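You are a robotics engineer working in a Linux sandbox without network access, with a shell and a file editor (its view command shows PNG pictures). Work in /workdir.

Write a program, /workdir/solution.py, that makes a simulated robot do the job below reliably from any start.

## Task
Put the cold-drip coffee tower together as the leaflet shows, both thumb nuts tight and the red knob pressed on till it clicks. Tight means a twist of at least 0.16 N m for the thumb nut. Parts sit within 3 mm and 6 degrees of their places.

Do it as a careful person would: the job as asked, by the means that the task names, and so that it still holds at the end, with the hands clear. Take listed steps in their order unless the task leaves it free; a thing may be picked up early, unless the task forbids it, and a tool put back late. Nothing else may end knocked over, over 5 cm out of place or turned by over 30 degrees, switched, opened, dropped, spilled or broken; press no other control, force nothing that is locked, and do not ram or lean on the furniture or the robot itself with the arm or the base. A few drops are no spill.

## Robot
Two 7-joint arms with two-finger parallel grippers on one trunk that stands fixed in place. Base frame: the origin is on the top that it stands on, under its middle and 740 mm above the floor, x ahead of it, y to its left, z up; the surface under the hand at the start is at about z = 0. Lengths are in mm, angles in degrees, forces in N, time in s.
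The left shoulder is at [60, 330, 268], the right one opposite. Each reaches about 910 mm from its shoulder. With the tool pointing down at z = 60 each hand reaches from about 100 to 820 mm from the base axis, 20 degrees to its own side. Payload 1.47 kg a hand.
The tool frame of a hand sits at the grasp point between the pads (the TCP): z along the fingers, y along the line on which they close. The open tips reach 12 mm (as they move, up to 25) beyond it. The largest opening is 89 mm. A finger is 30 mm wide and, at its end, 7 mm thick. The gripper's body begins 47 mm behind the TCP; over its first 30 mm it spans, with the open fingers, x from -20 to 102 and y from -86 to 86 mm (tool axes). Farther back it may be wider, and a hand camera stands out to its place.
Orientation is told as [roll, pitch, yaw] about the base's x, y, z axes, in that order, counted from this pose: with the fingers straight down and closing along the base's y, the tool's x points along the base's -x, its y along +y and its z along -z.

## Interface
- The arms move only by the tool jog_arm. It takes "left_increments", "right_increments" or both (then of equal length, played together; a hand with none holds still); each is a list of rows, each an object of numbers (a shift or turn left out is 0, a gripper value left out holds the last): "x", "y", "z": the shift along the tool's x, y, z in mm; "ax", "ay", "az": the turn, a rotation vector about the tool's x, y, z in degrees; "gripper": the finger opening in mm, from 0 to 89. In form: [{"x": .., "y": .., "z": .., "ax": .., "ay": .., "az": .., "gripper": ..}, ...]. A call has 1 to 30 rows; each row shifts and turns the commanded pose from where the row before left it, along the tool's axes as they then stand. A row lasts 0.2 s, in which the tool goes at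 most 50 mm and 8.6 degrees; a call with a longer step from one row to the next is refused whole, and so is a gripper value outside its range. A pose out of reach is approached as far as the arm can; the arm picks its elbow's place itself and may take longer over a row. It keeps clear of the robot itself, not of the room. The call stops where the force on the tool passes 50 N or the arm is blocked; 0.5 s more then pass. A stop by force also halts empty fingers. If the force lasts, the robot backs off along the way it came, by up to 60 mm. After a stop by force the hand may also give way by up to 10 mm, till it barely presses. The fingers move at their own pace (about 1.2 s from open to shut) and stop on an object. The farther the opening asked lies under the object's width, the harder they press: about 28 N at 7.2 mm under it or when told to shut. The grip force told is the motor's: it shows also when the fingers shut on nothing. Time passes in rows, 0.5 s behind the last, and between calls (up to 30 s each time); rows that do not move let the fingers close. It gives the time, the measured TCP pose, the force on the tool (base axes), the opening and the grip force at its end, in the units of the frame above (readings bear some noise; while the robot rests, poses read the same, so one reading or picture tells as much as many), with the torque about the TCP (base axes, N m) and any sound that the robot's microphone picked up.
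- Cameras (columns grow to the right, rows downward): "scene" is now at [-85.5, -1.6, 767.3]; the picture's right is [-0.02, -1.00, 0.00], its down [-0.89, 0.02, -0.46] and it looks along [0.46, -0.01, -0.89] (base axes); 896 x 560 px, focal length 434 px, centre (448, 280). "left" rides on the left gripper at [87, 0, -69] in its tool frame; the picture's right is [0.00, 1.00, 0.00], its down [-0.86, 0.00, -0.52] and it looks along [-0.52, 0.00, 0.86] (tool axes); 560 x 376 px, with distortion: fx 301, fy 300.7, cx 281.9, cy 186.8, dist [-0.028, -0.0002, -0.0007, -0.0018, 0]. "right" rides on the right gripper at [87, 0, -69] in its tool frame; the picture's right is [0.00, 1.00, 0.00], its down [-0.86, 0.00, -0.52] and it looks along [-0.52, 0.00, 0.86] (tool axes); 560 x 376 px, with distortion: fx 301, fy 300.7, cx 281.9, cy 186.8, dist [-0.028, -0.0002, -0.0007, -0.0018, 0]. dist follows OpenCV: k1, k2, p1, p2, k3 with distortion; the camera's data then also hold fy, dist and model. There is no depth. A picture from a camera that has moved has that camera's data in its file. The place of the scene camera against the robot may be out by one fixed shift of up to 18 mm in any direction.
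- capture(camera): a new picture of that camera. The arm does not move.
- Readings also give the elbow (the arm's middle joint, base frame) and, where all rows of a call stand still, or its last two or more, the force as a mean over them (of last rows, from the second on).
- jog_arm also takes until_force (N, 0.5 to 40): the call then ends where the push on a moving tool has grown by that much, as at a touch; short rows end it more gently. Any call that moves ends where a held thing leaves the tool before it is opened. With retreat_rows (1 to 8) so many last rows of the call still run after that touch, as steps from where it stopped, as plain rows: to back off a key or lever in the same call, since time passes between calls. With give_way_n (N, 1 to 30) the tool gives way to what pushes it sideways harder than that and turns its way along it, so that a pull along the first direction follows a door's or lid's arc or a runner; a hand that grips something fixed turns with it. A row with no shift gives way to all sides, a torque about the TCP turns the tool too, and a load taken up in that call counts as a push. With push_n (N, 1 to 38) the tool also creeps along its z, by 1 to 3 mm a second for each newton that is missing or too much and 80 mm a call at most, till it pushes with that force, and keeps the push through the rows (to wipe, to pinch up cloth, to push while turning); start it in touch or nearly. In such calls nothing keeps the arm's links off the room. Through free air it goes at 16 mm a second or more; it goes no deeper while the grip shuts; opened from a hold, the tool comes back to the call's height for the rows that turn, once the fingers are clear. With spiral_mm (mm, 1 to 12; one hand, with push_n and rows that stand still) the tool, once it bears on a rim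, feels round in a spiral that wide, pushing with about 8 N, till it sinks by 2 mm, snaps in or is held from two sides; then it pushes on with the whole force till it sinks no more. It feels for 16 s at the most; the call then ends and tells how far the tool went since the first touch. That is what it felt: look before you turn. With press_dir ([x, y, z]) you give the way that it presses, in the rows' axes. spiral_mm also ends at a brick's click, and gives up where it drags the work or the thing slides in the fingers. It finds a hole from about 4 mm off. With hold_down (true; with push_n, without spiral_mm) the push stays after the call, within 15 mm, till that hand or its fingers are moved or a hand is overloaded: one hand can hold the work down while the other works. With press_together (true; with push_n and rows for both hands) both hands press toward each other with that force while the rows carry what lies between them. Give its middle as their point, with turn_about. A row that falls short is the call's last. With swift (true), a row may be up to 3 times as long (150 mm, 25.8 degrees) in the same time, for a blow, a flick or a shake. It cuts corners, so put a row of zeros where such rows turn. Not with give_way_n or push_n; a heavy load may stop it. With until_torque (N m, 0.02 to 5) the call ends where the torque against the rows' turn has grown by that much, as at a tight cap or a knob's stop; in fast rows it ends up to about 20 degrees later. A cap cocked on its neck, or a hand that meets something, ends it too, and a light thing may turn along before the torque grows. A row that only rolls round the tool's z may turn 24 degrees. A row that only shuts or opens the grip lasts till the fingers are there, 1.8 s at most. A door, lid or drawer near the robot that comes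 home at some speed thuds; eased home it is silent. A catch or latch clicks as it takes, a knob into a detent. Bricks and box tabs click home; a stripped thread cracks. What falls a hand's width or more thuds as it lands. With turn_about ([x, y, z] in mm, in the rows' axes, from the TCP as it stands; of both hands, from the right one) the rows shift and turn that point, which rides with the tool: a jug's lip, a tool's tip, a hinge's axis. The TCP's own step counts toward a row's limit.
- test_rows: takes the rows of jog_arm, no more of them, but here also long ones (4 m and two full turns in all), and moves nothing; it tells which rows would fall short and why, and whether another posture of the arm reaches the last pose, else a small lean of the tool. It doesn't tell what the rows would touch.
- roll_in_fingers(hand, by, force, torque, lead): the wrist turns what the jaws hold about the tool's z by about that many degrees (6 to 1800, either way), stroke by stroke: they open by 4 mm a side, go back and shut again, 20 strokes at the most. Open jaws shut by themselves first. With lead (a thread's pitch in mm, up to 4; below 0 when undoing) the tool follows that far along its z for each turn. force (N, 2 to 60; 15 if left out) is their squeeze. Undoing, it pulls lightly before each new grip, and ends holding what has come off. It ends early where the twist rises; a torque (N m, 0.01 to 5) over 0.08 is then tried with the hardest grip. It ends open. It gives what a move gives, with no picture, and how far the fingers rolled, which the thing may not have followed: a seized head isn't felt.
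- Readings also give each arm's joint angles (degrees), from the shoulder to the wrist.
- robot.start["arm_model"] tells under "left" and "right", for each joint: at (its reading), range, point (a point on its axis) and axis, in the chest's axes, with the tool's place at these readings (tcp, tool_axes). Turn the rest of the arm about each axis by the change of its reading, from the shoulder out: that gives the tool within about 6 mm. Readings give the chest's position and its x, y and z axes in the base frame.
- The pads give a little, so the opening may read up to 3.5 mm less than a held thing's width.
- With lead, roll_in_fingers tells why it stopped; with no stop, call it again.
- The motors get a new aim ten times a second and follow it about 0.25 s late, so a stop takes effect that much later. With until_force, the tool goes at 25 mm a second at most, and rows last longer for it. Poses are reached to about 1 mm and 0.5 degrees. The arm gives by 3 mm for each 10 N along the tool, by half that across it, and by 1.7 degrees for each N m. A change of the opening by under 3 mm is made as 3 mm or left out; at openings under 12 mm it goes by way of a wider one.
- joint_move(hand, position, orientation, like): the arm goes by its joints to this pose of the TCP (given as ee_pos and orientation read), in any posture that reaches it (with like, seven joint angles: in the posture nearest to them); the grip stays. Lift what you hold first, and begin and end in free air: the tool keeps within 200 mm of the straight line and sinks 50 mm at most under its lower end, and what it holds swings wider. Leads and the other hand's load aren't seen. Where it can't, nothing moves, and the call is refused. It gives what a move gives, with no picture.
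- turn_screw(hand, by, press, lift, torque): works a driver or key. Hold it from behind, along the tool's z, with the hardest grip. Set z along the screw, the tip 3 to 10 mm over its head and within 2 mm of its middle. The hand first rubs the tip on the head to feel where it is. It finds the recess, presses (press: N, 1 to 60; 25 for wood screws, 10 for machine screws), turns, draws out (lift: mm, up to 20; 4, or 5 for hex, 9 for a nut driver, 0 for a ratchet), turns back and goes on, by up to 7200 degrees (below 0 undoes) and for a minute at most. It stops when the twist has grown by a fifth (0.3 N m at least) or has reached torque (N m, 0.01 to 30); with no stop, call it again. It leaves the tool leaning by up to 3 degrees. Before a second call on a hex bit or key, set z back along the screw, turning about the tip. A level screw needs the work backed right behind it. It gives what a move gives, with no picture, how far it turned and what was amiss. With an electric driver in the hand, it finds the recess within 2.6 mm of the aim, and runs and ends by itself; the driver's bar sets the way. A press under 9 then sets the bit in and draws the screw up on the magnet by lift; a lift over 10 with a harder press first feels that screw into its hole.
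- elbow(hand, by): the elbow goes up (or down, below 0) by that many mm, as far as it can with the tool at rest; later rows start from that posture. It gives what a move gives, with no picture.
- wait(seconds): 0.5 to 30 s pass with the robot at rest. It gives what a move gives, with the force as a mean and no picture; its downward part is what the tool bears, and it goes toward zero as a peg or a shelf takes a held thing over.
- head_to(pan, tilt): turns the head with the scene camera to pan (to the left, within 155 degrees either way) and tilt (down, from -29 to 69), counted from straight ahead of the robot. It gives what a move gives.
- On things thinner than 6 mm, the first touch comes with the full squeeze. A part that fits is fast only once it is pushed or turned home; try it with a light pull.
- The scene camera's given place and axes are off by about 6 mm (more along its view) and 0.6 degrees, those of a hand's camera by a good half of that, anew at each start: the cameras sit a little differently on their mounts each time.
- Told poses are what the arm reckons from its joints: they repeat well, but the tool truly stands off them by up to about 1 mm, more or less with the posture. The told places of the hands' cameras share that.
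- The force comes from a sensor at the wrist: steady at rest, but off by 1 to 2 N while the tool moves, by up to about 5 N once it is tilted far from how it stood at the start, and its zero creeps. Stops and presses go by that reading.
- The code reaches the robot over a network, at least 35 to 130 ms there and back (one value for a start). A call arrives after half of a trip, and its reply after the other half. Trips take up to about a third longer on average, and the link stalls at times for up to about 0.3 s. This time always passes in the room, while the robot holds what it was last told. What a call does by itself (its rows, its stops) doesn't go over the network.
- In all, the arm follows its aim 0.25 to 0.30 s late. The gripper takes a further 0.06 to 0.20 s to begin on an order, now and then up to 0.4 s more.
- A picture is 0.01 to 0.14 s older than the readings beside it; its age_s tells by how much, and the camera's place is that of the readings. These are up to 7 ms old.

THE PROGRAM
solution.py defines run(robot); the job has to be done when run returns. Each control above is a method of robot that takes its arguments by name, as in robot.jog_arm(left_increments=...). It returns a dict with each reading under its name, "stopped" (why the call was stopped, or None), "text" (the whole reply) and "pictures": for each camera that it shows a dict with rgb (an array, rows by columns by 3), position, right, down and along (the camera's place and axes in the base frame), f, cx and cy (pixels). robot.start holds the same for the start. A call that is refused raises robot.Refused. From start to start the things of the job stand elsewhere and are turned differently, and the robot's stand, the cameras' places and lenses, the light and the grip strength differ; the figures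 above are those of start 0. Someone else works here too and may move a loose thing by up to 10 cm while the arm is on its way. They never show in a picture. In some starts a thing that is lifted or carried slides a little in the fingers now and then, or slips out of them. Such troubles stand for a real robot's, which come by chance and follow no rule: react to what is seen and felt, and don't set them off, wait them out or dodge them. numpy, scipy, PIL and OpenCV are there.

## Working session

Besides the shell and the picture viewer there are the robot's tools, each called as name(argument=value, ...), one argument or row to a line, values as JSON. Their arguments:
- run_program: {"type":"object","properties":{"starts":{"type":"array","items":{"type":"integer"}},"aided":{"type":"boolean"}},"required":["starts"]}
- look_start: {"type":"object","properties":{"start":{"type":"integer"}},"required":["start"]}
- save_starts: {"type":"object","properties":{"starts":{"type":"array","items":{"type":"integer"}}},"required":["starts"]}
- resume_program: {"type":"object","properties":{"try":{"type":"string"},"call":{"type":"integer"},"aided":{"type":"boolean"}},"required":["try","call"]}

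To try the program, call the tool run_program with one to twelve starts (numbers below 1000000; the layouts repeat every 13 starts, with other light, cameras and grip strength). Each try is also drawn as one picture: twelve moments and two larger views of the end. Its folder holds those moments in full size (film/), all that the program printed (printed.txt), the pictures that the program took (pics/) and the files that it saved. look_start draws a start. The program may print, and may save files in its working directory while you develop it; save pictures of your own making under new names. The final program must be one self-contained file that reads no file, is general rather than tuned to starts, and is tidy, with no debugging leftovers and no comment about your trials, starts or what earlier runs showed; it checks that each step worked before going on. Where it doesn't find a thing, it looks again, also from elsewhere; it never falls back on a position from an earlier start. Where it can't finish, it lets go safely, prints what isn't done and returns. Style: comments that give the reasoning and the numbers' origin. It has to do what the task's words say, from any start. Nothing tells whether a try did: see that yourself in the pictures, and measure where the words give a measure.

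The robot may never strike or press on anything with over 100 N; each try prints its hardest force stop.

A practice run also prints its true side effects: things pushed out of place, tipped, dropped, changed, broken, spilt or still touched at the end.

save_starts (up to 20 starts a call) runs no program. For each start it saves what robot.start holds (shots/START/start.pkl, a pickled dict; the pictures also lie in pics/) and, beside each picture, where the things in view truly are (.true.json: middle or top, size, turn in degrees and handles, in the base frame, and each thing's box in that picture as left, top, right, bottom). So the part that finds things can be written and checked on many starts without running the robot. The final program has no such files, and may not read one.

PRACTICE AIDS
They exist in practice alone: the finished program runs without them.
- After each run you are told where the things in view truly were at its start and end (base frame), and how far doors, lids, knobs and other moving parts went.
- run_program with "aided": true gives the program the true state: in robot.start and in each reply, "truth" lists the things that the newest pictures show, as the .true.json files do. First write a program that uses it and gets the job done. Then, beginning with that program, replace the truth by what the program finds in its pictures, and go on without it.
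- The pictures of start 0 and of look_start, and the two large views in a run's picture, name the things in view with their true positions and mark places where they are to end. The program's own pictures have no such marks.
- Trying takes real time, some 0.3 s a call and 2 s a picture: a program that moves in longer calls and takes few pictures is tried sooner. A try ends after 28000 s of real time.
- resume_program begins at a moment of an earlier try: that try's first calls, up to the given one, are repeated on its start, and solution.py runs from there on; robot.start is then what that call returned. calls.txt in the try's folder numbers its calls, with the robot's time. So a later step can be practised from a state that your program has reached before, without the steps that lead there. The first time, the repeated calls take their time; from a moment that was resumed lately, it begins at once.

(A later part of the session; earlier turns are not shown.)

```bash
cd /workdir; cat src/80_build.py src/90_job.py
```

```text
# ---------------------------------------------------------------- building

NUT_DOWN = 206.0  # mm; the foot of a nut that bears on the beech shelf
STROKE = 138.0  # degrees that the wrist turns to either side of its middle


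class Builder(Handler):
    """Sets held parts into the tower, tightens the nuts and presses the knob on."""

    def find_tower(self, view, but=()):
        """Looks where the base is. If that view shows too little of it, the scene camera is asked."""
        base, others = self.base.moved(self.base.p), self.things(self.base) + list(but)
        found, = fit([(base, (3, 3, 0.3, 0.1, 0.1, 1))], [view], others, reaches=(6, 4, 3, 2, 2))
        note("tower", found, base.p, base.yaw)
        if found > 0.3:
            self.move_tower(base)
        elif fit([(base, (3, 3, 0.3, 0.1, 0.1, 1))], [self.overview()], others, reaches=(3, 2, 2))[0] < 0.3:
            raise Trouble("the tower doesn't show where it was")

    def measure(self, step, arm, close=True):
        """Looks where the tower and the held part are, in one and the same
        picture, so that the errors of arm and camera fall out."""
        view = self.look(arm)
        self.find_in_hand(arm, view)
        part = arm.held.carried_by(*arm.pose)
        self.find_tower(view, [part])
        onto = next(t for t in self.tower if t.kind == step.onto)
        if onto is not self.base and close:
            before = onto.p
            spread = (1, 1, 0.2, 0.1, 0.1, 0 if onto.is_round else 0.3)
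            seen, = fit([(onto, spread)], [view], self.things(onto) + [part], reaches=(4, 3, 2, 2))
            note("onto", seen, onto.p - before)
            if seen < 0.25 and onto is self.tower[-1]:
                raise Trouble(f"the {onto.kind} has been knocked out of place")

    def line_up(self, arm, goal, above):
        """Brings the held part's foot to `above` mm over the goal, within half a millimetre.

        The motors take no step under 1 mm or half a degree, so the hand backs off
        by more than that and comes again, which lands anew to about 0.25 mm."""
        for attempt in range(6):
            part = arm.held.carried_by(*arm.pose)
            miss = goal.p + above * UP - part.p
            twist = 0.0 if part.is_round else wrap(goal.yaw - part.yaw, 180)
            if length(miss[:2]) + POST_X * abs(np.radians(twist)) / 2 < 0.4 + 0.05 * attempt and abs(miss[2]) < 1.5:
                break
            gain = 1.0 if attempt == 0 else 0.6
            p, R = arm.aim[0] + gain * miss, turn_z(gain * twist) @ arm.aim[1]
            arm.move([(p + (2.5, 2.5, 4), turn_z(0 if part.is_round else 1.5) @ R), (p, R)], rest=2)
        note("  line", attempt, miss, twist)

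    def insert(self, step, arm, camera):
        """Lowers the held part into its seat. Where it stands on a rim, the hand gives way
        to the chamfers, then feels round for the hole, then lifts it and looks again."""
        def lower():
            # A shelf rubs on both posts, and its chamfers have to shove the arm aside.
            return self.sink(arm, step.seat - (arm.pose[1] @ arm.held.p)[2], 7 if arm.held.is_round else 12)

        above, before = step.entry + 4, np.inf
        for attempt in range(4):
            self.measure(step, arm)
            seat = self.seat_of(step)
            p, R = self.pose_for(arm, seat, camera)
            arm.move([(p + above * UP, R)], rest=2)
            self.line_up(arm, seat, above)
            left = lower()
            # Giving way lets the wrist turn too, which would jam a shelf on its posts.
            if left > 2 and seat.is_round:
                arm.press(10, rows=20, give_way_n=1)
                left = lower()
            if left > 2:
                self.find_in_hand(arm, self.look(arm))
                left = lower()
            if left > max(2, min(8, step.entry - 3)):
                arm.press(7, spiral_mm=3 + attempt)
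                left = lower()
            # Well inside, or no deeper on the third try: it may be home and have slid in the fingers.
            if left < 2 or left < 8 and (left < step.entry - 8 or attempt > 1 and abs(left - before) < 1):
                return
            above, before = min(left + 6, step.entry + 4), left
            arm.shift(7 * UP)
        raise Trouble(f"the {step.kind} doesn't go into its seat")

    def sits_right(self, part, step):
        """Whether a part is down in its seat and upright, within the 3 mm and 6 degrees that
        are asked. The seat then holds it sideways better than the camera can tell."""
        off = part.p - self.seat_of(step).p
        # A nut may be anywhere down its thread, which also sets it straight.
        lowest, lean = (NUT_DOWN - step.seat, 15) if step.kind == "nut" else (0, 4.5)
        return length(off[:2]) < 4.5 and lowest - 3 < off[2] < 2.4 and part.lean < lean

    def place(self, step, arm):
        """Brings the held part into the tower, lets go, and looks whether it sits right."""
        seat = self.seat_of(step)
        grasp = self.side_for_seat(seat, arm.grasp)
        note("place", grasp[2:], grasp.score)
        if not np.isfinite(grasp.score):
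            raise Trouble(f"the hand has no room to bring the {step.kind} in")
        high = self.over_tower(seat)
        p, R = self.pose_for(arm, seat, grasp.camera)
        self.travel(arm, p + high * UP, R)
        self.measure(step, arm, close=False)
        p, R = self.pose_for(arm, self.seat_of(step), grasp.camera)
        arm.go([(p + high * UP, R)])
        try:
            # A touch on the way down is left to the insertion, which lifts and looks again.
            arm.move([(p + (step.entry + 10) * UP, R)], step=5, touch=TOUCH)
            self.insert(step, arm, grasp.camera)
            part = arm.let_go(grasp.opening)
            part.p[2] = seat.p[2]
            self.tower.append(part)
            # From 30 mm higher the part is in the middle of the picture.
            arm.shift(30 * UP, step=15)
            view = self.look(arm)
        finally:
            if not arm.held:
                arm.grip(grasp.opening)
            arm.move([(flat(arm.aim[0]) + (p[2] + high + 10) * UP, arm.aim[1])], step=15)
        self.find_tower(view)
        found, = fit([(part, (1.5, 1.5, 1, 1, 1, 0 if part.is_round else 1))], [view], self.things(part), reaches=(5, 3, 2, 2))
        note("check", found, self.base.local(part.p), part.lean)
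        if found < 0.35 or not self.sits_right(part, step):
            raise Trouble(f"the {step.kind} doesn't seem to sit right")

    def arms_for(self, spot):
        """The arm that is out already first, else the one that reaches the spot with more ease."""
        return sorted(self.arms, key=lambda arm: (arm.is_parked, abs(length(flat(spot) - arm.shoulder) - 430)))

    def pull_up(self, arm, width):
        """Turns a nut that is down against the shelf, and tells whether the wrist felt 0.18 N m:
        the 0.16 that are asked and the reading's noise. The pads slip at about 0.25 N m,
        so turning on over two more of the nut's twelve corners can't strip the thread."""
        arm.order("wait", seconds=0.5)
        zero = arm.reading("wrist_torque")[2]
        arm.grip(width - 10)
        # Shutting on the corners twists the wrist by itself, and the stop counts from there.
        twist = arm.reading("wrist_torque")[2] - zero
        felt = arm.roll(150, step=5.2, torque=float(np.clip(0.18 - twist, 0.05, 0.4)))
        note("pull", twist, felt, arm.polar(*arm.pose)[2], arm.reading("force"), arm.reading("wrist_torque")[2] - zero)
        arm.roll(65, step=5)
        note("pulled", arm.reading("force"), arm.reading("wrist_torque")[2] - zero)
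        return felt

    def tighten(self, step):
        """Runs a nut down in strokes of the wrist, and pulls it up past the torque that is asked."""
        nut = self.tower[-1]
        # The fingertips stay 5 mm over the shelf, and have the knurl at any height of the nut.
        p = flat(self.seat_of(step).p) + (NUT_DOWN + 5 + tip_reach(step.width)) * UP
        for arm in self.arms_for(p):
            turns = [tool_axes(bearing(p - arm.shoulder) + twist) for twist in np.linspace(STROKE, -STROKE, 12)]
            if self.way_gap(arm, [(p, R) for R in turns], hand_points(step.width + 10), self.tower) > 3:
                break
        else:
            raise Trouble("no hand has room to turn the nut")
        R = turns[0]
        arm.grip(step.width + 10)
        self.travel(arm, p + 30 * UP, R)
        self.find_tower(self.look(arm))
        p[:2] = self.seat_of(step).p[:2]
        arm.go([(p + 30 * UP, R)])
        try:
            arm.go([(p + 4 * UP, R)], step=5, touch=TOUCH)
            down = False
            # The nut goes down in six turns, or eight strokes.
            for stroke in range(16):
                arm.move([(p + (2, 2, 4), R), (p, R)], rest=2)
                if not down:
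                    arm.grip(step.width - 10)
                    if arm.opening < step.width - 3.5:
                        raise Trouble("the nut isn't on its post")
                    # The thread's lead is 1 mm a turn; running free, the nut takes under 0.05 N m.
                    down = arm.roll(2 * STROKE, sink=2 * STROKE / 360, torque=0.1)
                    note("stroke", stroke, down, arm.polar(*arm.pose)[2], arm.pose[0] - p, arm.reading("force"), arm.reading("wrist_torque"))
                elif self.pull_up(arm, step.width):
                    break
                arm.grip(step.width + 10)
                arm.roll(arm.polar(*arm.pose)[2] - STROKE)
            else:
                raise Trouble("the nut doesn't come tight")
        finally:
            arm.grip(step.width + 10)
            arm.shift(30 * UP, step=10)
        view, nut.p = self.look(arm), flat(p) + NUT_DOWN * UP
        found, raised = (fit([(t, (1, 1, 0.5, 0.5, 0.5, 0))], [view], self.things(nut), reaches=(4, 3, 2, 2))[0]
                         for t in (nut, nut.moved(nut.p + 5 * UP)))
        note("nut", found, raised, self.base.local(nut.p))
        if found < max(raised, 0.25):
            raise Trouble("the nut isn't down on the shelf")

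    def press_on(self):
        """Presses on the knob with the shut fingers, harder and harder, till it clicks."""
        knob = self.tower[-1]
        top = knob.p + (knob.height + tip_reach(0)) * UP
        for arm, twist in itertools.product(self.arms_for(top), (0, 45, -45, 90, -90)):
            R = tool_axes(bearing(top - arm.shoulder) + twist)
            if self.way_gap(arm, [(top + 5 * UP, R)], hand_points(0), [knob]) > 8:
                break
        else:
            raise Trouble("no hand has room over the knob")
        self.travel(arm, top + 30 * UP, R)
        arm.grip(0)
        try:
            for force in (18, 28, 38, None):
                arm.move([(top + 5 * UP, R)], step=5)
                arm.move([(top - 8 * UP, R)], step=1.5, touch=TOUCH)
                if force:
                    # Under load the arm drifts sideways; giving way spares the tower that.
                    arm.press(force, rows=12, give_way_n=3)
                else:
                    # Push fits take up to 45 N, more than can be asked for: this ends at the robot's own 50 N.
                    arm.shift(-32 * UP, step=1.2)
                note("press", force, arm.pose[0] - top, arm.reading("force"), self.link.sounds)
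                if "snap" in self.link.sounds:
                    return
        finally:
            arm.move([(top + 40 * UP, R)], step=15)
        raise Trouble("the knob doesn't click")


# ---------------------------------------------------------------- the whole job

class Job(Builder):
    """Follows the leaflet step by step, and takes stock anew whenever something goes wrong."""

    def __init__(self, robot):
        super().__init__(robot)
        self.done = 0  # steps that are finished
        self.at_tower = False  # whether the work in hand may have disturbed the tower

    def round_about(self, spot):
        """Slanting views of a spot from all round, as far as the hands get there."""
        views = []
        for distance, arm in itertools.product((260, 340), self.arms_for(spot)):
            turns = [tool_axes(bearing(spot - arm.shoulder) + twist, -15) for twist in (-130, -45, 45, 130)]
            arm.grip(89)
            views += self.look_from(arm, [(spot - R @ (arm.camera[0] + distance * arm.camera[1][2]), R) for R in turns])
            if len(views) >= 4:
                break
        return views[:5]

    def examine(self, kind, spot):
        """Looks for a fallen part round a spot, and enters it in the stock if it is there."""
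        step = STEPS[min(len(self.tower), len(STEPS)) - 1]
        seats = [self.seat_of(step)] if step.kind == kind and length(flat(spot - self.base.p)) < 150 else []
        for _ in range(2):
            views = self.round_about(spot)
            if len(views) < 2:
                return False
            score, part = locate(kind, views, self.things(), spot, [seat.moved(seat.p) for seat in seats])
            note("located", kind, spot, len(views), score, part.middle, part.lean)
            # Far from the spot it was only at the edge of the views.
            if score < 0.3 or length(part.middle - spot) < 70:
                break
            spot = part.middle
        if score < 0.45:
            return False
        if not part.is_round and part.lean > 90:
            part = flipped(part)
        if seats and self.sits_right(part, step):
            self.tower.append(part)
        elif part.lean < 6 and part.p[2] < 3:
            self.loose.append(Thing(kind, flat(part.p), bearing(righting(part.R[:, 2]) @ part.R[:, 0])))
        else:
            self.loose.append(part)
        return True

    def find_fallen(self, kind, last):
        """Looks under where a part was last, then wherever on the table its colour shows."""
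        if last:
            top = max(t.p[2] + t.height for t in self.tower[1:] or [Thing(kind, (0, 0, 0))])
            near = length(flat(last.middle - self.base.p)) < 110
            if near:
                self.unseen = [Thing("air", self.base.p, solids=[Solid("glass", 0, top + last.height, 40)])]
            found = self.examine(kind, flat(self.base.p) + top * UP if near else flat(last.middle) + 20 * UP)
            self.unseen = []
            if found:
                return True
        views = [view for more in self.rounds() for view in more]
        space = Space(kind, views, self.things(), (-100, -700, -3), (950, 700, 80), 6.0)
        space.colour[depth_in(self.table, space.grid) < 0] = -1
        spots = []
        for part in space.poses(30):
            if all(length(part.middle - spot) > 100 for spot in spots):
                spots.append(part.middle)
        return any(self.examine(kind, spot) for spot in spots[:3])

    def find_base(self):
        """Makes sure of the tower's place; it may have been pushed."""
        for arm in self.arms:
            self.park(arm)
        scene, base = self.overview(), self.base.moved(self.base.p)
        if fit([off_by(base, 3, 1)], [scene], self.things(self.base), reaches=(3, 2, 2))[0] < 0.4:
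            base = Map([scene], base.p[:2], 220).best("base", self.fixed)[1]
            base.R = turn_z(self.base.yaw + wrap(base.yaw - self.base.yaw, 180))
            if fit([off_by(base, 8, 4)], [scene], self.fixed)[0] > 0.4:
                self.move_tower(base)

    def take_stock(self, troubles):
        """Frees the hands, and looks again at all that the trouble may have changed."""
        for arm in self.arms:
            if arm.held:
                self.put_down(arm)
        slipped = [arm.lost for arm in self.arms if arm.lost]
        for arm in self.arms:
            arm.lost = None
        if slipped:
            self.fallen.update({part.kind: part for part in slipped})
            return
        self.find_base()
        top = self.tower[-1]
        is_fast = top is self.base or top.kind == "nut" and self.done == len(self.tower) - 1
        if self.at_tower and not is_fast:
            self.tower.pop()
            if not self.examine(top.kind, top.middle):
                self.fallen[top.kind] = top
            self.done = min(self.done, len(self.tower) - 1)
        # A part that has failed twice may not stand as it seems to.
        if self.wanted in self.loose and (troubles > 1 or not self.wanted.stands):
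            self.loose.remove(self.wanted)
            self.fallen[self.wanted.kind] = self.wanted
        known = {thing.kind: thing for thing in self.loose}
        self.survey()
        for kind in self.missing(step.kind for step in STEPS):
            self.fallen.setdefault(kind, known.get(kind))

    def advance(self, step):
        """Does the next thing toward a step, and tells whether the step is finished."""
        self.at_tower = False
        for kind, last in list(self.fallen.items()):
            self.find_fallen(kind, last)
            del self.fallen[kind]
        if len(self.tower) - 1 == self.done:
            self.link.sounds.clear()
            arm = self.fetch(step)
            if not arm:
                return False
            self.at_tower = True
            self.place(step, arm)
        self.at_tower = True
        if step.kind == "nut":
            self.tighten(step)
        if step.kind == "knob" and "snap" not in self.link.sounds:
            self.press_on()
        return True

    def prepare(self):
        """Gets its bearings, afresh if that fails. Tells whether it has them."""
        for _ in range(3):
            try:
                self.get_bearings()
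                return True
            except Trouble as trouble:
                note("TROUBLE", trouble)
                print(f"Looking round: {trouble}.")
        return False

    def build(self):
        """Goes through the steps; it gives up on one after six troubles or twelve grasps."""
        troubles, troubled = collections.Counter(), False
        while self.done < len(STEPS) and troubles[self.done] < 6 and sum(self.tried.values()) < 12:
            note("STEP", self.done, troubles[self.done])
            try:
                if troubled:
                    self.take_stock(troubles[self.done])
                    troubled = False
                if self.advance(STEPS[self.done]):
                    self.done += 1
                    self.tried.clear()
            except Trouble as trouble:
                note("TROUBLE", trouble, self.link.sounds)
                print(f"At the {STEPS[self.done].kind}: {trouble}.")
                troubles[self.done] += 1
                troubled = True

    def stand_clear(self):
        """Sets down what a hand still holds, if need be right under it, and parks both hands."""
        for arm in sorted(self.arms, key=lambda arm: arm.is_parked):
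            with contextlib.suppress(Trouble):
                if arm.held:
                    self.put_down(arm)
            with contextlib.suppress(Trouble):
                if arm.held:
                    arm.shift(-arm.pose[0][2] * UP, step=5, touch=TOUCH)
                    arm.let_go(arm.grasp.width + 12)
                    arm.shift(60 * UP, step=15)
            try:
                self.park(arm)
            except Trouble as trouble:
                print(f"Not parked: {trouble}.")


def run(robot):
    job = Job(robot)
    if job.prepare():
        job.build()
    job.stand_clear()
    left = [step.kind for step in STEPS[job.done:]]
    print(f"Not done: {', '.join(left)}." if left else "The tower is built, both nuts are tight and the knob has clicked.")
```

```bash
cd /workdir; cat dev/hook.py; cat dev/lg.sh; cat dev/x_drop.py; cat tmp/plans.py; cat dev/show.py; ls runs | tail -30
```

```text
# ======== dev hooks
import sys, pickle, traceback, time, copy, base64
np.set_printoptions(precision=2, suppress=True, linewidth=200)
NAMES={'tower base':'base','glass carafe':'carafe','drip funnel':'funnel','walnut shelf':'walnut','grounds cylinder':'cylinder','stemmed filter':'filter','spreader dish':'dish','beech shelf':'beech','water tank':'tank','drip valve':'valve','tank lid':'lid','thumb nut':'nut','valve knob':'knob','draining holder':'holder','leaflet':'leaflet'}
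JOB=[]; LOG=[]; LOOKS=[]; CALLS=[0]; START=[]; RESUME=None
pk=lambda ts:[(t.kind,t.p,t.R) for t in ts]
def save_state(name):
    j=JOB[0]
    pickle.dump(dict(start=START[0],now={k:v for k,v in j.link.now.items() if k not in('pictures','truth')},calls=CALLS[0],loose=pk(j.loose),tower=pk(j.tower),done=j.done,fallen={k:v and pk([v])[0] for k,v in j.fallen.items()},scene=j.scene_mount,table=j.table,room=j.room,
        arms=[dict(mount=a.mount,home=a.home,aim=a.aim,lost=pk([a.lost])[0] if a.lost else None,held=pk([a.held])[0] if a.held else None,grasp=a.grasp._replace(arm=None)._asdict() if a.grasp else None) for a in j.arms]),open(f'state_{name}_call{CALLS[0]}.pkl','wb'))
def load_state(s,robot):
    class F: start=s['start']
    j=Job(F); j.link.robot=robot; j.link.now.update(s['now']); T=lambda x:Thing(x[0],x[1],R=x[2]) if x else None
    j.loose,j.tower=[T(x) for x in s['loose']],[T(x) for x in s['tower']]; j.done,j.scene_mount,j.table,j.room=s['done'],s['scene'],s['table'],s['room']
    for a,d in zip(j.arms,s['arms']):
        a.mount,a.aim,a.lost,a.held=d['mount'],d['aim'],T(d['lost']),T(d['held']); a.set_home(d['home'])
        a.grasp=Grasp(**{k:d['grasp'].get(k,0) for k in Grasp._fields})._replace(arm=a) if d['grasp'] else None
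    j.fallen={k:T(v) for k,v in s.get('fallen',{}).items()}; j.fallen.update({a.lost.kind:a.lost for a in j.arms if a.lost})
    for a in j.arms: a.lost=None
    CALLS[0]=s['calls']; START[:]=[s['start']]
    return j
def note(*a):
    j=JOB[0]
    if a[0]=='STEP': save_state('%02d'%a[1]+('t%d'%a[2] if a[2] else ''))
    LOG[0].write('%.0f #%d '%(j.link.now['t'],len(LOOKS)-1)+' '.join(('%.2f'%x if isinstance(x,float) else str(np.array(x,float)) if isinstance(x,tuple) else str(x)) for x in a).replace('\n',' | ')+'\n'); LOG[0].flush()
_call=Link.__call__
def _logged(self,control,**kw):
    r=_call(self,control,**kw); CALLS[0]+=1
    LOG[1].write('%s %s -> %s\n'%(control,{k:(len(v) if k.endswith('increments') else v) for k,v in kw.items()},r.get('text','').replace('\n',' | ')[:2000]))
    if control=='capture':
        j=JOB[0]; c=kw['camera']; pic=dict(r['pictures'][c]); name='look_%03d'%len(LOOKS); LOOKS.append(name)
        cv2.imwrite(name+'.png',pic.pop('rgb')[:,:,::-1])
        arm=[a for a in j.arms if a.side==c]
        pickle.dump(dict(pic=pic,camera=c,state={k:v for k,v in self.now.items() if k not in('pictures','truth')},truth=r.get('truth'),loose=pk(j.loose),tower=pk(j.tower),scene=j.scene_mount.copy(),
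            mount=arm[0].mount.copy() if arm else None,cam=arm[0].camera if arm else None,held=pk([arm[0].held])[0] if arm and arm[0].held else None),open(name+'.pkl','wb'))
    return r
Link.__call__=_logged
_init=Job.__init__
def _i(self,robot):
    JOB.append(self); s=dict(robot.start); s.pop('truth',None)
    s['pictures']={c:{k:v for k,v in p.items() if k!='rgb'} for c,p in s['pictures'].items()}; START.append(s)
    _init(self,robot)
Job.__init__=_i
_run=run
def main(robot):
    if RESUME: j=load_state(pickle.loads(base64.b64decode(RESUME)),robot); j.build(); j.stand_clear(); print('done',j.done)
    else: _run(robot)
def run(robot):
    LOG.extend([open('log.txt','w'),open('wire.txt','w')]); t0=time.process_time()
    try: main(robot)
    except Exception:
        LOG[0].write(traceback.format_exc()); print(traceback.format_exc()[-300:])
    note('END cpu',time.process_time()-t0)
    for f in LOG: f.close()
#!/bin/sh
# lg.sh RUN [FROM [TO]]: the log without the bulk
grep -v -E '^[0-9]+ #[0-9]+ (found|refined|  pose|  line|stroke|tower|in hand|onto|valve|calibrated|scene) ' /workdir/runs/$1*/log.txt | awk -v a=${2:-0} -v b=${3:-99999} '$1>=a && $1<=b' | tr -s ' ' | cut -c1-${W:-150}


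# ======== practice only: parts are released on purpose to exercise the recovery
def truth_of(j,kind):
    return [(t['centre'],t['tilt'],t['yaw']) for t in j.link.now.get('truth') or [] if NAMES.get(t['name'])==kind]
_examine=Job.examine
def _ex(self,kind,spot):
    r=_examine(self,kind,spot); note('EXAMINED',kind,r,truth_of(self,kind)); return r
Job.examine=_ex
def table_test(todo):
    pick=Job.pick
    def _pick(j,thing,g):
        pick(j,thing,g); arm=g.arm; kind=thing.kind
        if j.done not in todo: return
        tilt=g.tilt+todo.pop(j.done)
        for h,spot in itertools.product((40,90,140),j.free_spots(kind)[:12]):
            gs=[g._replace(tilt=tilt,camera=c,opening=g.width+20) for c in range(0,360,30)]
            at=lambda q:(rest_pose(arm.held,spot,q)[0]+h*UP,rest_pose(arm.held,spot,q)[1])
            d=j.best_grasp(gs,lambda q:[at(q)],[])
            if d.score>5: break
        else: return
        note('TEST',kind,tilt,h,spot); j.travel(arm,*at(d))
        arm.lost=arm.let_go(g.width+25); raise Trouble('released')
    Job.pick=_pick
def tower_test(drops):
    m=Job.measure
    def measure(self,step,arm,close=True):
        m(self,step,arm,close)
        if close and self.done in drops:
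            off=drops.pop(self.done); arm.shift(np.array(off,float)); note('TEST drop',step.kind,off)
            arm.lost=arm.let_go(arm.grasp.width+12); raise Trouble('released')
    Job.measure=measure
def stop_after(last):
    adv=Job.advance
    def advance(self,step):
        if self.done>last: raise SystemExit
        return adv(self,step)
    Job.advance=advance
_main=main
def main(robot):
    b=next((t['centre'][:2] for t in robot.start['truth'] if t['name']=='tower base'),(0,0))
    PLANS[min(PLANS,key=lambda k:length(np.subtract(k,b)))]()
    try: _main(robot)
    except SystemExit: pass
PLANS={(350,20):lambda:table_test({0:70,2:40,4:40,6:100,7:110,10:40,12:110}),
 (290,0):lambda:table_test({1:115,3:70,5:115,8:80,9:70,11:115,12:80}),
 (290,-49):lambda:(tower_test({0:(4,3,5),1:(5,-4,5),2:(0,3,5),3:(-4,4,5),4:(4,4,5),5:(-4,-4,5),6:(3,2,5)}),stop_after(6)),
 (340,189):lambda:tower_test({7:(1,1,0),9:(3,-3,5),10:(4,4,5),11:(-4,3,5),12:(1,1,0)})}
"""show.py RUN:i[:x0,y0,x1,y1] ... -> tmp/a.png (overlay of held/tower)"""
import sys; exec(open('/workdir/dev/v.py').read())
ims=[]; S=int(os.environ.get('S',2)); per=int(os.environ.get('N',3))
for a in sys.argv[1:]:
    run,i,*b=a.split(':'); run=glob.glob(f'/workdir/runs/{run}*')[0].split('/')[-1] if not os.path.isdir('/workdir/runs/'+run) else run
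    o=look(run,int(i)); box=[int(x) for x in b[0].split(',')] if b else None
    ts=([o.held] if o.held else [])+([] if os.environ.get('H') else o.tower+[t for t in o.loose if t.kind!='leaflet'])
    im=overlay(o.view,[] if os.environ.get('RAW') else ts,S,box).copy(); cv2.putText(im,f'{run[-6:]}:{i}',(3,14),0,.5,(0,255,255),1); ims.append(im)
h=max(i.shape[0] for i in ims); w=max(i.shape[1] for i in ims)
ims=[cv2.copyMakeBorder(i,0,h-i.shape[0],0,w-i.shape[1],0) for i in ims]; per=min(per,len(ims))
ims+=[np.zeros_like(ims[0])]*(-len(ims)%per)
cv2.imwrite('/workdir/tmp/a.png',np.vstack([np.hstack(ims[k:k+per]) for k in range(0,len(ims),per)]))
009_start16
009_start26
010_start13
011_start16
011_start18
011_start22
011_start26
012_start130
012_start133
012_start136
012_start140
013_start3
014_start9
015_start130
015_start131
015_start135
015_start139
016_start130
017_start143
017_start145
017_start146
017_start148
018_start156
018_start158
018_start161
018_start165
019_start169
019_start171
019_start174
019_start178
```

```bash
cd /workdir; cat dev/t_locs.py dev/base.py; grep -n "knob\|valve" runs/019_start171*/log.txt | head -5; ls runs/019_start174* | head -20
```

```text
"""all recorded examinations: located pose against the truth"""
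exec(open('/workdir/dev/v.py').read())
V=os.environ.get('V')
def note(*a):
    if V: print('     ',*[np.round(x,2) if not isinstance(x,str) else x for x in a])
cases=[]
for run in sorted(glob.glob('/workdir/runs/0*')):
    run=run.split('/')[-1]
    if run<'018' or not os.path.exists(f'/workdir/runs/{run}/log.txt'): continue
    for l in open(f'/workdir/runs/{run}/log.txt'):
        m=re.match(r'\d+ #(\d+) located (\w+) \[([^]]*)\] (\d)',l)
        if m: cases.append((run,int(m[1]),m[2],np.array(m[3].split(),float),int(m[4])))
for c,(run,i,kind,spot,n) in enumerate(cases):
    if len(sys.argv)>1 and str(c) not in sys.argv[1:]: continue
    os_=[look(run,k) for k in range(i-n+1,i+1)]; o=os_[-1]; t0=time.time()
    known=o.tower+o.loose+[Thing('mast',(0,0,0)),Thing('column',(60,330,0)),Thing('column',(60,-330,0))]
    tr=[t for x in os_ for t in x.d['truth'] or [] if NAMES.get(t['name'])==kind and all(k.kind!=kind or length(k.middle-t['centre'])>10 for k in known)]
    s,t=locate(kind,[x.view for x in os_],known,spot,[])
    tr=min(tr,key=lambda x:length(x['centre']-t.middle)) if tr else None
    print(c,run[-3:],i,kind,'%.2f'%s,t.middle,'lean %.0f az %.0f'%(t.lean,bearing(t.R[:,2])),'| true',tr and (tr['centre'],tr['tilt'],tr['yaw']),'%.0fs'%(time.time()-t0),flush=True)
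import numpy as np, cv2, pickle, time
from scipy.spatial.transform import Rotation as Rot
DOWN = np.diag([-1.0, 1.0, -1.0])
def rpy2R(o): return Rot.from_euler('xyz', o, degrees=True).as_matrix() @ DOWN
def R2rpy(R): return Rot.from_matrix(R @ DOWN).as_euler('xyz', degrees=True)
def Rz(a): return Rot.from_euler('z', a, degrees=True).as_matrix()
CAM_P = np.array([87., 0, -69])
CAM_R = np.array([[0,1,0],[-0.8562,0,-0.5166],[-0.5166,0,0.8562]]).T
class Bot:
    def __init__(s, robot):
        s.r = robot; s.last = robot.start; s.n = 0
    def pose(s, h): return np.array(s.last[h+'_ee_pos'], float), rpy2R(s.last[h+'_orientation'])
    def rows(s, h, p, R, step=45, astep=8, grip=None):
        p0, R0 = s.pose(h)
        rv = Rot.from_matrix(R0.T @ R).as_rotvec(degrees=True)
        n = max(1, int(np.ceil(max(np.linalg.norm(p-p0)/step, np.linalg.norm(rv)/astep))))
        out = []; Rc = R0
        for i in range(n):
            d = Rc.T @ ((p-p0)/n); a = rv/n
            row = dict(x=d[0], y=d[1], z=d[2], ax=a[0], ay=a[1], az=a[2])
            row = {k: float(v) for k, v in row.items()}
            if grip is not None: row['gripper'] = grip
            out.append(row); Rc = Rc @ Rot.from_rotvec(a, degrees=True).as_matrix()
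        return out
    def move(s, h, p, R, step=45, astep=8, grip=None, **kw):
        rows = s.rows(h, np.array(p, float), R, step, astep, grip)
        for i in range(0, len(rows), 30):
            s.last = s.r.jog_arm(**{h+'_increments': rows[i:i+30]}, **kw)
            if s.last['stopped']: print('STOP', s.last['stopped']); break
        q, Q = s.pose(h)
        print(h, 'at', q, s.last[h+'_orientation'], 'err', np.round(q-p,1), 'j', s.last[h+'_joint angles'], 't', s.last['t'])
        return s.last
    def look(s, h, eye, at, right, **kw):
        z = np.array(at, float)-eye; z /= np.linalg.norm(z)
        x = np.array(right, float); x -= z*(x@z); x /= np.linalg.norm(x)
        R = np.array([x, np.cross(z, x), z]).T @ CAM_R.T
        return s.move(h, np.array(eye)-R@CAM_P, R, **kw)
    def cap(s, c, name=None):
        o = s.r.capture(camera=c)
        pickle.dump(o, open('cap_%s.pkl' % (name or '%03d' % s.n), 'wb')); s.n += 1
        return o

def skew(a): return np.array([[0,-a[2],a[1]],[a[2],0,-a[0]],[-a[1],a[0],0]])
class Kin:
    def __init__(s, model, chest):
        s.q0 = np.array(model['at']); s.lim = np.array(model['range'])
        s.pt = np.array(model['point'])+chest; s.ax = np.array(model['axis']); s.ax /= np.linalg.norm(s.ax, axis=1)[:, None]
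        s.tcp = np.array(model['tcp'])+chest; s.R0 = Rot.from_matrix(np.array(model['tool_axes']).T).as_matrix()
        s.K = [skew(a) for a in s.ax]; s.K2 = [k@k for k in s.K]; s.side = np.sign(s.pt[0, 1])
    def fk(s, q):
        R = np.eye(3); t = np.zeros(3); P = np.zeros((7, 3)); A = np.zeros((7, 3))
        d = np.radians(np.asarray(q)-s.q0)
        for i in range(7):
            P[i] = R@s.pt[i]+t; A[i] = R@s.ax[i]
            Ri = np.eye(3)+np.sin(d[i])*s.K[i]+(1-np.cos(d[i]))*s.K2[i]
            R = R@Ri; t = P[i]-R@s.pt[i]
        return R@s.tcp+t, R@s.R0, P, A
    def ik(s, p, R, seed=None):
        if seed is None:
            az = np.degrees(np.arctan2(p[1]-s.pt[0, 1], p[0]-s.pt[0, 0]))
            cam = np.degrees(np.arctan2(R[1, 0], R[0, 0]))
            seed = np.array([-s.side*az, 0, 0, 90, 0, 90, s.side*((cam-az+180) % 360-180)])
        q = np.array(seed, float)
        for it in range(80):
            c, C, P, A = s.fk(q)
            e = np.r_[(p-c)/200, Rot.from_matrix(R@C.T).as_rotvec(), -np.radians(q[2])*0.05]
            J = np.vstack([np.cross(A, c-P).T/200, A.T, 0.05*np.eye(7)[2]])
            dq = np.degrees(np.linalg.solve(J.T@J+1e-4*np.eye(7), J.T@e))
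            dq *= min(1, 20/max(np.abs(dq).max(), 1e-9))
            q = np.clip(q+dq, s.lim[:, 0]+3, s.lim[:, 1]-3)
            if np.abs(dq).max() < .01: break
        c, C, P, A = s.fk(q)
        ok = np.linalg.norm(p-c) < 1 and Rot.from_matrix(R@C.T).magnitude() < .01
        return q if ok else None
def jm(b, h, p, R):
    k = Kin(b.r.start['arm_model'][h], np.array(b.r.start['chest position']))
    q = k.ik(np.array(p, float), R)
    try:
        b.last = b.r.joint_move(hand=h, position=[float(v) for v in p], orientation=[float(v) for v in R2rpy(R)], **({} if q is None else {'like': [float(v) for v in q]}))
    except b.r.Refused as e:
        print('REFUSED', h, p, e); return False
    print('jm', h, np.round(p), 'q', None if q is None else np.round(q), 'got', b.last[h+'_joint angles'], 'err', np.round(b.pose(h)[0]-p, 1), b.last['stopped'], 't', b.last['t'])
    return True
def lookpose(eye, at, right):
    z = np.array(at, float)-eye; z /= np.linalg.norm(z)
    x = np.array(right, float); x -= z*(x@z); x /= np.linalg.norm(x)
    R = np.array([x, np.cross(z, x), z]).T @ CAM_R.T
    return np.array(eye)-R@CAM_P, R
def tip(w): return float(np.interp(w, [0,15,30,45,60,75,89], [24.4,25.3,25,23.8,21.1,17.5,12.6]))
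11:127 #23 valve [4.251515954732895, 6.797019720077515]
18:127 #23 found knob 0.86 [ 427.5 -155.     0. ] 0.00
31:127 #23 refined knob 1.00 [ 427.05 -154.08   -0.02] 0.00
calls.txt
film
film.png
log.txt
look_000.pkl
look_000.png
look_001.pkl
look_001.png
look_002.pkl
look_002.png
look_003.pkl
look_003.png
look_004.pkl
look_004.png
look_005.pkl
look_005.png
look_006.pkl
look_006.png
look_007.pkl
look_007.png
```

```bash
cd /workdir; awk '/STEP 10 0/{f=1} f' runs/019_start174/log.txt | grep -v -E 'found|refined|  pose' | tr -s ' ' | cut -c1-170 | head -120; cat dev/v.py
```

```text
1640 #169 STEP 10 0
1640 #169 plan valve right [ 0. 0. 8. 40. 28.] 9.85 True
1652 #171 hover 0.76 [386.91 -30.15 5.93] 0.00
1662 #172 held 0.62 [ -0.14 -0.08 112.51] -0.09 7.90
1665 #172 place [ 0. 0. 8. 60. 20.] 7.13
1671 #173 in hand [0.82 0.68 0.66 0.64] [ 0.54 -0.1 -0. ] [-0.09 -0.02 -0. ]
1671 #173 tower 0.71 [339.52 188.9 0. ] 91.79
1678 #174 in hand [0.8 0.69 0.72 0.68] [-0.05 -0.05 -0.05] [-0.04 -0.1 -0. ]
1678 #174 tower 0.67 [339.74 188.72 0. ] 91.84
1678 #174 onto 0.75 [ 0.4 -1.19 0. ]
1681 #174 TEST drop valve [4. 4. 5.]
1684 #174 TROUBLE released []
1684 #174 STEP 10 1
1726 #180 located valve [339.74 188.72 263.85] 5 0.55875725 [339.59 189.49 229.77] 0.72
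1726 #180 EXAMINED valve True [([340.0, 190.0, 232.0], 0, -76.0)]
1726 #180 STEP 11 0
1726 #180 plan lid left [ 0. 0. 56. 280. 76.] 9.90 True
1754 #182 hover 0.89 [134.1 -64.78 -0.51] 0.00
1762 #183 held 0.68 [-1.81 -0.07 29.68] -0.03 55.20
1765 #183 place [ 0. 0. 56. 330. 68.] 7.43
1771 #184 in hand [0.88 0.76 0.05 0.71] [ 0.12 0.04 -0.07] [-0. 0.06 0. ]
1771 #184 tower 0.81 [339.79 188.32 0. ] 91.79
1775 #185 in hand [0.9 0.78 0.06 0.74] [ 0.03 0. -0.05] [0. 0.03 0. ]
1775 #185 tower 0.82 [339.48 188.18 0. ] 91.76
1775 #185 onto 0.50 [-0.16 0.58 0.01]
1778 #185 TEST drop lid [-4. 3. 5.]
1781 #185 TROUBLE released []
1781 #185 STEP 11 1
1800 #189 located lid [339.48 188.18 283.49] 4 0.6507592 [339.25 188.55 266.58] 2.97
1800 #189 EXAMINED lid True [([339.0, 190.0, 265.0], 0, 30.0)]
1800 #189 STEP 12 0
1800 #189 plan knob left [-15. 0. 20. 290. 40.] 8.71 True
1827 #191 hover 1.00 [ 56.58 129.24 -0.22] -0.00
1836 #192 held 0.62 [ 1.34 0. 31.14] -15.21 19.60
1839 #192 place [-15. 0. 20. 330. 32.] 7.46
1845 #193 in hand [1.12 0.97 0.14 0.93] [ 0.13 -0.02 -0.07] [ 0. 0.01 -0. ]
1845 #193 tower 0.72 [339.49 188.18 0. ] 91.66
1850 #194 in hand [1.12 0.97 0.09 0.91] [ 0.1 0. -0.07] [0. 0.01 0. ]
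1850 #194 tower 0.66 [339.61 188.23 0. ] 91.67
1850 #194 onto 0.35 [-0.13 0.18 0.01]
1852 #194 TEST drop knob [1. 1. 0.]
1855 #194 TROUBLE released ['thud']
1855 #194 STEP 12 1
1874 #198 located knob [339.61 188.23 283.33] 4 0.3047946 [323.1 188.73 141.2 ] 90.50
1918 #202 located knob [323.1 188.73 141.2 ] 4 0.4405547 [324.01 195.65 141.45] 90.37
1918 #202 EXAMINED knob False []
2062 #220 located knob [536.73 248.31 9.58] 4 1.0623791 [540.06 250.17 8.31] 180.00
2062 #220 EXAMINED knob True []
2062 #220 TROUBLE no hand can get at the knob []
2062 #220 STEP 12 2
2157 #232 located knob [540.06 250.17 20. ] 4 1.130579 [539.85 250.15 8.39] 91.88
2157 #232 EXAMINED knob True []
2157 #232 TROUBLE no hand can get at the knob []
2157 #232 STEP 12 3
2236 #244 located knob [539.85 250.15 20. ] 4 1.0849425 [539.98 250.11 8.24] 180.00
2236 #244 EXAMINED knob True []
2236 #244 TROUBLE no hand can get at the knob []
2236 #244 STEP 12 4
2334 #256 located knob [539.98 250.11 20. ] 4 1.1877984 [540.23 250.31 8.63] 93.66
2334 #256 EXAMINED knob True []
2334 #256 TROUBLE no hand can get at the knob []
2334 #256 STEP 12 5
2386 #265 refused [ -6.2 -4.6 2.2 137.3 20.2 42.3 102. ] [-50.01 -30.38 -0. 90.12 0.01 120.26 -0.01]
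2419 #268 located knob [540.23 250.31 20. ] 4 1.1199218 [539.94 249.95 8.19] 180.00
2419 #268 EXAMINED knob True []
2419 #268 TROUBLE no hand can get at the knob []
2419 #268 END cpu 702.16
import glob,pickle,time,sys
for _f in sorted(glob.glob('/workdir/src/*.py')): exec(compile(open(_f).read(),_f,'exec'))
np.set_printoptions(precision=2,suppress=True,linewidth=170)
NAMES={'tower base':'base','glass carafe':'carafe','drip funnel':'funnel','walnut shelf':'walnut','grounds cylinder':'cylinder','stemmed filter':'filter','spreader dish':'dish','beech shelf':'beech','water tank':'tank','drip valve':'valve','tank lid':'lid','thumb nut':'nut','valve knob':'knob','draining holder':'holder','leaflet':'leaflet'}
def truth_things(tr): return [Thing(NAMES[t['name']],[t['centre'][0],t['centre'][1],t['foot_top_z'][0]],t['yaw']) for t in tr if t['name'] in NAMES]
def load(run,n): return pickle.load(open(f'/workdir/runs/{run}/cap_{n}.pkl','rb'))
def rpy2R(o): return Rotation.from_euler('xyz',o,degrees=True).as_matrix()@DOWN
def hview(d,h):
    s=d['state']; return View(d['pictures'][h],[fingers(s[h+'_ee_pos'],rpy2R(s[h+'_orientation']),s[h+'_grip_width'])])
def overlay(view,things,S=3,box=None,reach=2):
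    im=cv2.resize(view.rgb[:,:,::-1],None,fx=S,fy=S,interpolation=cv2.INTER_CUBIC)
    for t in things:
        pts,n,o,_=model_edges(t,view,[x for x in things if x is not t])
        for p in view.project(t.world(pts)): 
            x,y=((p+.5)*S-.5).round().astype(int); im[y:y+1+(S>3),x:x+1+(S>3)]=(255,0,255)
    if box is not None: im=im[box[1]*S:box[3]*S,box[0]*S:box[2]*S]
    return im

def shape_rows(builders,theta):
    """d(edge offset)/d(theta) for the last fit; builders: kind -> f(theta dict) -> solids"""
    out=[]
    for view,thing,pts,owner,away,own,colours in LAST:
        J=np.zeros((len(pts),len(theta)))
        f=builders.get(thing.kind)
        for j,name in enumerate(theta):
            if name.startswith('bias_'): J[:,j]=colours==name[5:]; continue
            if f is None: continue
            A=f(theta,thing); B=f({**theta,name:theta[name]+1},thing); D=np.zeros_like(pts)
            for i,(a,b) in enumerate(zip(A,B)):
                m=owner==i
                if not m.any(): continue
                p=pts[m]; n=away[m]; sh=np.clip((p[:,2]-a.z0)/(a.z1-a.z0),0,1)
                d=n*((b.r0-a.r0)*(1-sh)+(b.r1-a.r1)*sh+np.abs(n[:,:2])@(b.half-a.half))[:,None]
                for (x,r),(x2,r2) in zip(a.holes,b.holes):
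                    hm=np.abs(np.linalg.norm(p[:,:2]+n[:,:2]*r-a.at-(x,0),axis=1))<.05
                    d[hm]=-n[hm]*(r2-r)+(x2-x,0,0)
                d[:,2]+=(b.z0-a.z0)*(1-sh)+(b.z1-a.z1)*sh; d[:,:2]+=b.at-a.at
                D[m]=d
            J[:,j]=np.einsum('ij,ij->i',own,D)
        out.append(J)
    return np.vstack(out)
def schur(J,cut=1.5):
    rows,e,w,_,spread,total=fit.last
    w=w*np.clip(1-(e/cut)**2,0,1)**2; A=rows*spread/1.5; J=J/1.5; e=e/1.5
    pr=np.divide(total,spread,out=np.zeros_like(total),where=spread>0)
    H=np.linalg.inv(A.T@(A*w[:,None])+np.eye(len(spread))); C=J.T@(A*w[:,None])
    return J.T@(J*w[:,None])-C@H@C.T, J.T@(w*e)-C@H@(A.T@(w*e)-pr)

import re,os
def note(*a): pass
class L: pass
def look(run,i):
    o=L(); d=pickle.load(open(f'/workdir/runs/{run}/look_{i:03d}.pkl','rb')); o.d=d; h=o.side=d['camera']; s=d['state']
    pic=dict(d['pic'],rgb=np.ascontiguousarray(cv2.imread(f'/workdir/runs/{run}/look_{i:03d}.png')[:,:,::-1]))
    o.tower=[Thing(k,p,R=R) for k,p,R in d['tower']]; o.loose=[Thing(k,p,R=R) for k,p,R in d['loose']]; o.held=None
    if h=='scene': o.view=View(pic); return o
    p,R=o.pose=np.array(s[h+'_ee_pos']),rpy2R(s[h+'_orientation']); r,dn,al=d['cam'][1]@R.T
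    o.view=View(dict(pic,position=p+R@d['cam'][0],right=r,down=dn,along=al),[fingers(p,R,s[h+'_grip_width'])]); o.view.correct(d['mount']); o.mount=d['mount']
    if d['held']: k,hp,hR=d['held']; o.held=Thing(k,hp,R=hR).carried_by(p,R)
    return o
def events(run):
    out=[]; kind=None
    for l in open(f'/workdir/runs/{run}/log.txt'):
        m=re.match(r'\d+ #(\d+) (\w+) (\w*)',l)
        if not m: continue
        if m[2]=='plan': kind=m[3]
        out.append((int(m[1]),m[2],kind,l))
    return out
```

```bash
cd /workdir; grep -l "knob" runs/01[5-9]*/log.txt; for r in 019_start178 018_start165 017_start143 017_start145 017_start146 017_start148; do echo == $r; awk '/STEP 12 0/{f=1} f' runs/$r/log.txt | grep -v -E 'found|refined|  pose' | tr -s ' ' | cut -c1-150 | grep -E "place|down|onto|check|press|TROUBLE|in hand|line" | head -32; done
```

```text
runs/015_start130/log.txt
runs/015_start131/log.txt
runs/015_start135/log.txt
runs/015_start139/log.txt
runs/017_start143/log.txt
runs/017_start145/log.txt
runs/017_start146/log.txt
runs/017_start148/log.txt
runs/018_start156/log.txt
runs/018_start158/log.txt
runs/018_start161/log.txt
runs/018_start165/log.txt
runs/019_start169/log.txt
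runs/019_start171/log.txt
runs/019_start174/log.txt
runs/019_start178/log.txt
== 019_start178
2488 #252 TROUBLE released []
2620 #265 place [ 0. 0. 20. 60. 32.] 7.87
2625 #266 in hand [1.04 0.91 0.15 0.87] [-0.01 -0.04 0.01] [-0. -0. 0.]
2630 #267 in hand [0.96 0.83 0.15 0.8 ] [ 0. -0.01 -0.01] [-0. 0. -0.]
2630 #267 onto 0.32 [-0.2 -0.22 0.01]
2635 #267 line 2 [-0.09 -0.3 -0.19] 0.00
2637 #267 down True 8.69 [292.2 1.9 315.1] [-1. 0. -0.5]
2645 #267 down False -6.41 [293.2 3.5 300. ] [1.7 4. 9.2]
2651 #268 check 0.00 [ 2.9 -4.27 277.51] 0.86
2651 #268 TROUBLE the knob doesn't seem to sit right ['thud']
2804 #288 in hand [1.06 0.88 0.53 0.93] [-0.18 -0.07 -0.04] [-0.01 -0. 0. ]
2811 #288 down True -0.14 [431.3 -6.8 30.7] [-0.4 -0.5 -0.7]
2812 #288 put down [431.22 -7.55 9.27] 87.86
2906 #298 in hand [0.94 0.83 0.54 0.83] [ 0.04 -0.03 -0.01] [ 0. 0.02 -0. ]
2914 #298 down True -1.79 [423.1 18.2 28.6] [0.3 1.4 0.2]
2915 #298 put down [429.83 0.02 3.76] 0.12
2995 #307 place [ 0. 0. 20. 60. 32.] 7.86
3001 #308 in hand [1. 0.85 0.13 0.84] [-0.04 -0.01 0.01] [-0. -0. -0.]
3005 #309 in hand [0.97 0.85 0.09 0.81] [-0.01 -0. -0.01] [-0. 0. -0.]
3005 #309 onto 0.38 [-0.32 0.41 -0.01]
3008 #309 line 0 [ 0.03 -0.06 0.29] 0.00
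3010 #309 down True 8.21 [291.8 1.2 315.2] [-0.8 -0.6 -0.3]
3017 #309 down True -0.49 [292.2 1.5 306.5] [-0.5 0.2 -0.5]
3022 #310 check 0.07 [ 0.43 -0.63 278.23] 0.00
3022 #310 TROUBLE the knob doesn't seem to sit right ['thud']
3302 #349 in hand [0.89 0.64 0.6 0.73] [-0.12 -0.01 0.04] [ 0. -0.01 0. ]
3310 #349 down True -1.92 [422.1 22.4 25.6] [0.2 1.4 0.7]
3311 #349 put down [427.62 7.26 22.25] 78.32
3404 #359 in hand [1.11 0.96 0.45 0.95] [-0.09 0.02 -0.08] [ 0.01 -0.01 -0. ]
3411 #359 down True -1.66 [430.5 5.9 29.9] [0. 0.7 0.3]
3412 #359 put down [430.47 7.79 7.5 ] 83.52
3501 #369 in hand [0.58 0.42 0.13 0.47] [ 0.25 -0.04 0.09] [ 0. 0.01 -0. ]
== 018_start165
== 017_start143
1204 #116 place [ 0. 0. 20. 315. 32.] 7.96
1212 #117 in hand [1.01 0.87 0.11 0.85] [-0.09 0.02 -0.01] [-0. -0. -0.]
1216 #118 in hand [1.04 0.89 0.04 0.88] [ 0.01 0.04 -0.01] [0. 0. 0.]
1216 #118 onto 0.41 [-0.39 -0.29 0. ]
1222 #118 line 2 [ 0.27 -0.15 -0.08] 0.00
1226 #118 down True -0.52 [350.4 18.8 306.2] [0.4 0.1 1.2]
1230 #119 check 0.73 [ 0.59 0.09 277.15] 1.27
1239 #119 press 12 [ 0.65 -0.37 -0.38] []
1244 #119 press 20 [ 0.95 -0.87 -0.28] []
1250 #119 press 30 [ 1.25 -1.67 -0.08] []
1256 #119 press 40 [ 2.35 -2.87 -1.28] ['snap']
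== 017_start145
1162 #123 place [ 0. 0. 20. 50. 32.] 7.72
1168 #124 in hand [1.1 0.98 0.1 0.94] [ 0.07 0.01 -0.03] [-0. -0. -0.]
1172 #125 in hand [1.1 0.98 0.14 0.94] [ 0.03 -0. -0.03] [ 0. -0. -0.]
1172 #125 onto 0.49 [ 0.36 -1.31 0.02]
1176 #125 line 1 [ 0.02 0.26 -0.17] 0.00
1180 #125 down True -0.53 [291.4 -50.1 305.9] [0.6 0.1 0.1]
1184 #126 check 0.81 [ -0.85 -1.42 276.8 ] 1.84
1192 #126 press 12 [1.03 0.17 0.61] []
1197 #126 press 20 [ 0.93 0.37 -0.79] ['snap']
== 017_start146
1148 #119 place [ 0. 0. 20. 40. 32.] 7.11
1155 #120 in hand [1.06 0.92 0.09 0.9 ] [-0.03 0.05 -0.02] [-0. -0. -0.]
1160 #121 in hand [1.06 0.92 0.02 0.9 ] [ 0.02 -0.01 -0.01] [ 0. -0. 0.]
1160 #121 onto 0.40 [-0.09 -0.26 0. ]
1164 #121 line 1 [ 0.21 -0.31 0.35] 0.00
1167 #121 down True -0.16 [500.2 69.2 306.2] [-0.1 -0.3 0.7]
1172 #122 check 0.76 [ -0.31 -0.23 276.99] 1.57
1180 #122 press 12 [0.59 0.66 0.51] []
1186 #122 press 20 [ 0.49 0.26 -0.49] ['snap']
== 017_start148
1106 #107 place [-15. 0. 20. 335. 32.] 7.47
1115 #108 in hand [1.11 0.97 0.15 0.93] [-0.18 0.03 0. ] [ 0. -0.01 0. ]
1119 #109 in hand [1.11 0.99 0.15 0.95] [-0.04 -0. 0.02] [ 0. -0.01 0. ]
1119 #109 onto 0.43 [-1.04 0.19 0.03]
1125 #109 line 2 [0.11 0.22 0.12] 0.00
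1128 #109 down True -0.32 [345. 187.3 307.4] [-0.5 0.2 2.8]
1133 #110 check 0.79 [ 0.99 0.01 277.4 ] 0.00
1141 #110 press 12 [ 0.36 -0.56 -0.71] []
1146 #110 press 20 [ 0.36 -0.36 -1.41] ['snap']
```

```bash
cd /workdir; S=4 N=2 python3 dev/show.py 019_start178:266:200,130,380,280 019_start178:267:200,130,380,280 019_start178:308:200,130,380,280 019_start178:309:200,130,380,280; grep -n "STEP 12" runs/019_start178/log.txt; ls runs/019_start178/*.pkl | grep state
```

```text
657:2446 #249 STEP 12 0
663:2488 #252 STEP 12 1
732:2651 #268 STEP 12 2
794:2816 #288 STEP 12 2
829:2918 #298 STEP 12 2
872:3022 #310 STEP 12 3
961:3314 #349 STEP 12 3
995:3415 #359 STEP 12 3
1029:3513 #369 STEP 12 3
runs/019_start178/state_00_call87.pkl
runs/019_start178/state_01_call119.pkl
runs/019_start178/state_01t1_call140.pkl
runs/019_start178/state_02_call229.pkl
runs/019_start178/state_03_call263.pkl
runs/019_start178/state_03t1_call278.pkl
runs/019_start178/state_03t1_call320.pkl
runs/019_start178/state_04_call372.pkl
runs/019_start178/state_04_call395.pkl
runs/019_start178/state_05_call425.pkl
runs/019_start178/state_05t1_call445.pkl
runs/019_start178/state_06_call533.pkl
runs/019_start178/state_07_call563.pkl
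runs/019_start178/state_08_call652.pkl
runs/019_start178/state_08t1_call668.pkl
runs/019_start178/state_08t2_call769.pkl
runs/019_start178/state_09_call872.pkl
runs/019_start178/state_09t1_call889.pkl
runs/019_start178/state_09t1_call940.pkl
runs/019_start178/state_10_call1002.pkl
runs/019_start178/state_10t1_call1011.pkl
runs/019_start178/state_10t2_call1045.pkl
runs/019_start178/state_11_call1120.pkl
runs/019_start178/state_11t1_call1137.pkl
runs/019_start178/state_11t1_call1232.pkl
runs/019_start178/state_12_call1291.pkl
runs/019_start178/state_12t1_call1311.pkl
runs/019_start178/state_12t2_call1402.pkl
runs/019_start178/state_12t2_call1500.pkl
runs/019_start178/state_12t2_call1552.pkl
runs/019_start178/state_12t3_call1613.pkl
runs/019_start178/state_12t3_call1785.pkl
runs/019_start178/state_12t3_call1839.pkl
runs/019_start178/state_12t3_call1891.pkl
```

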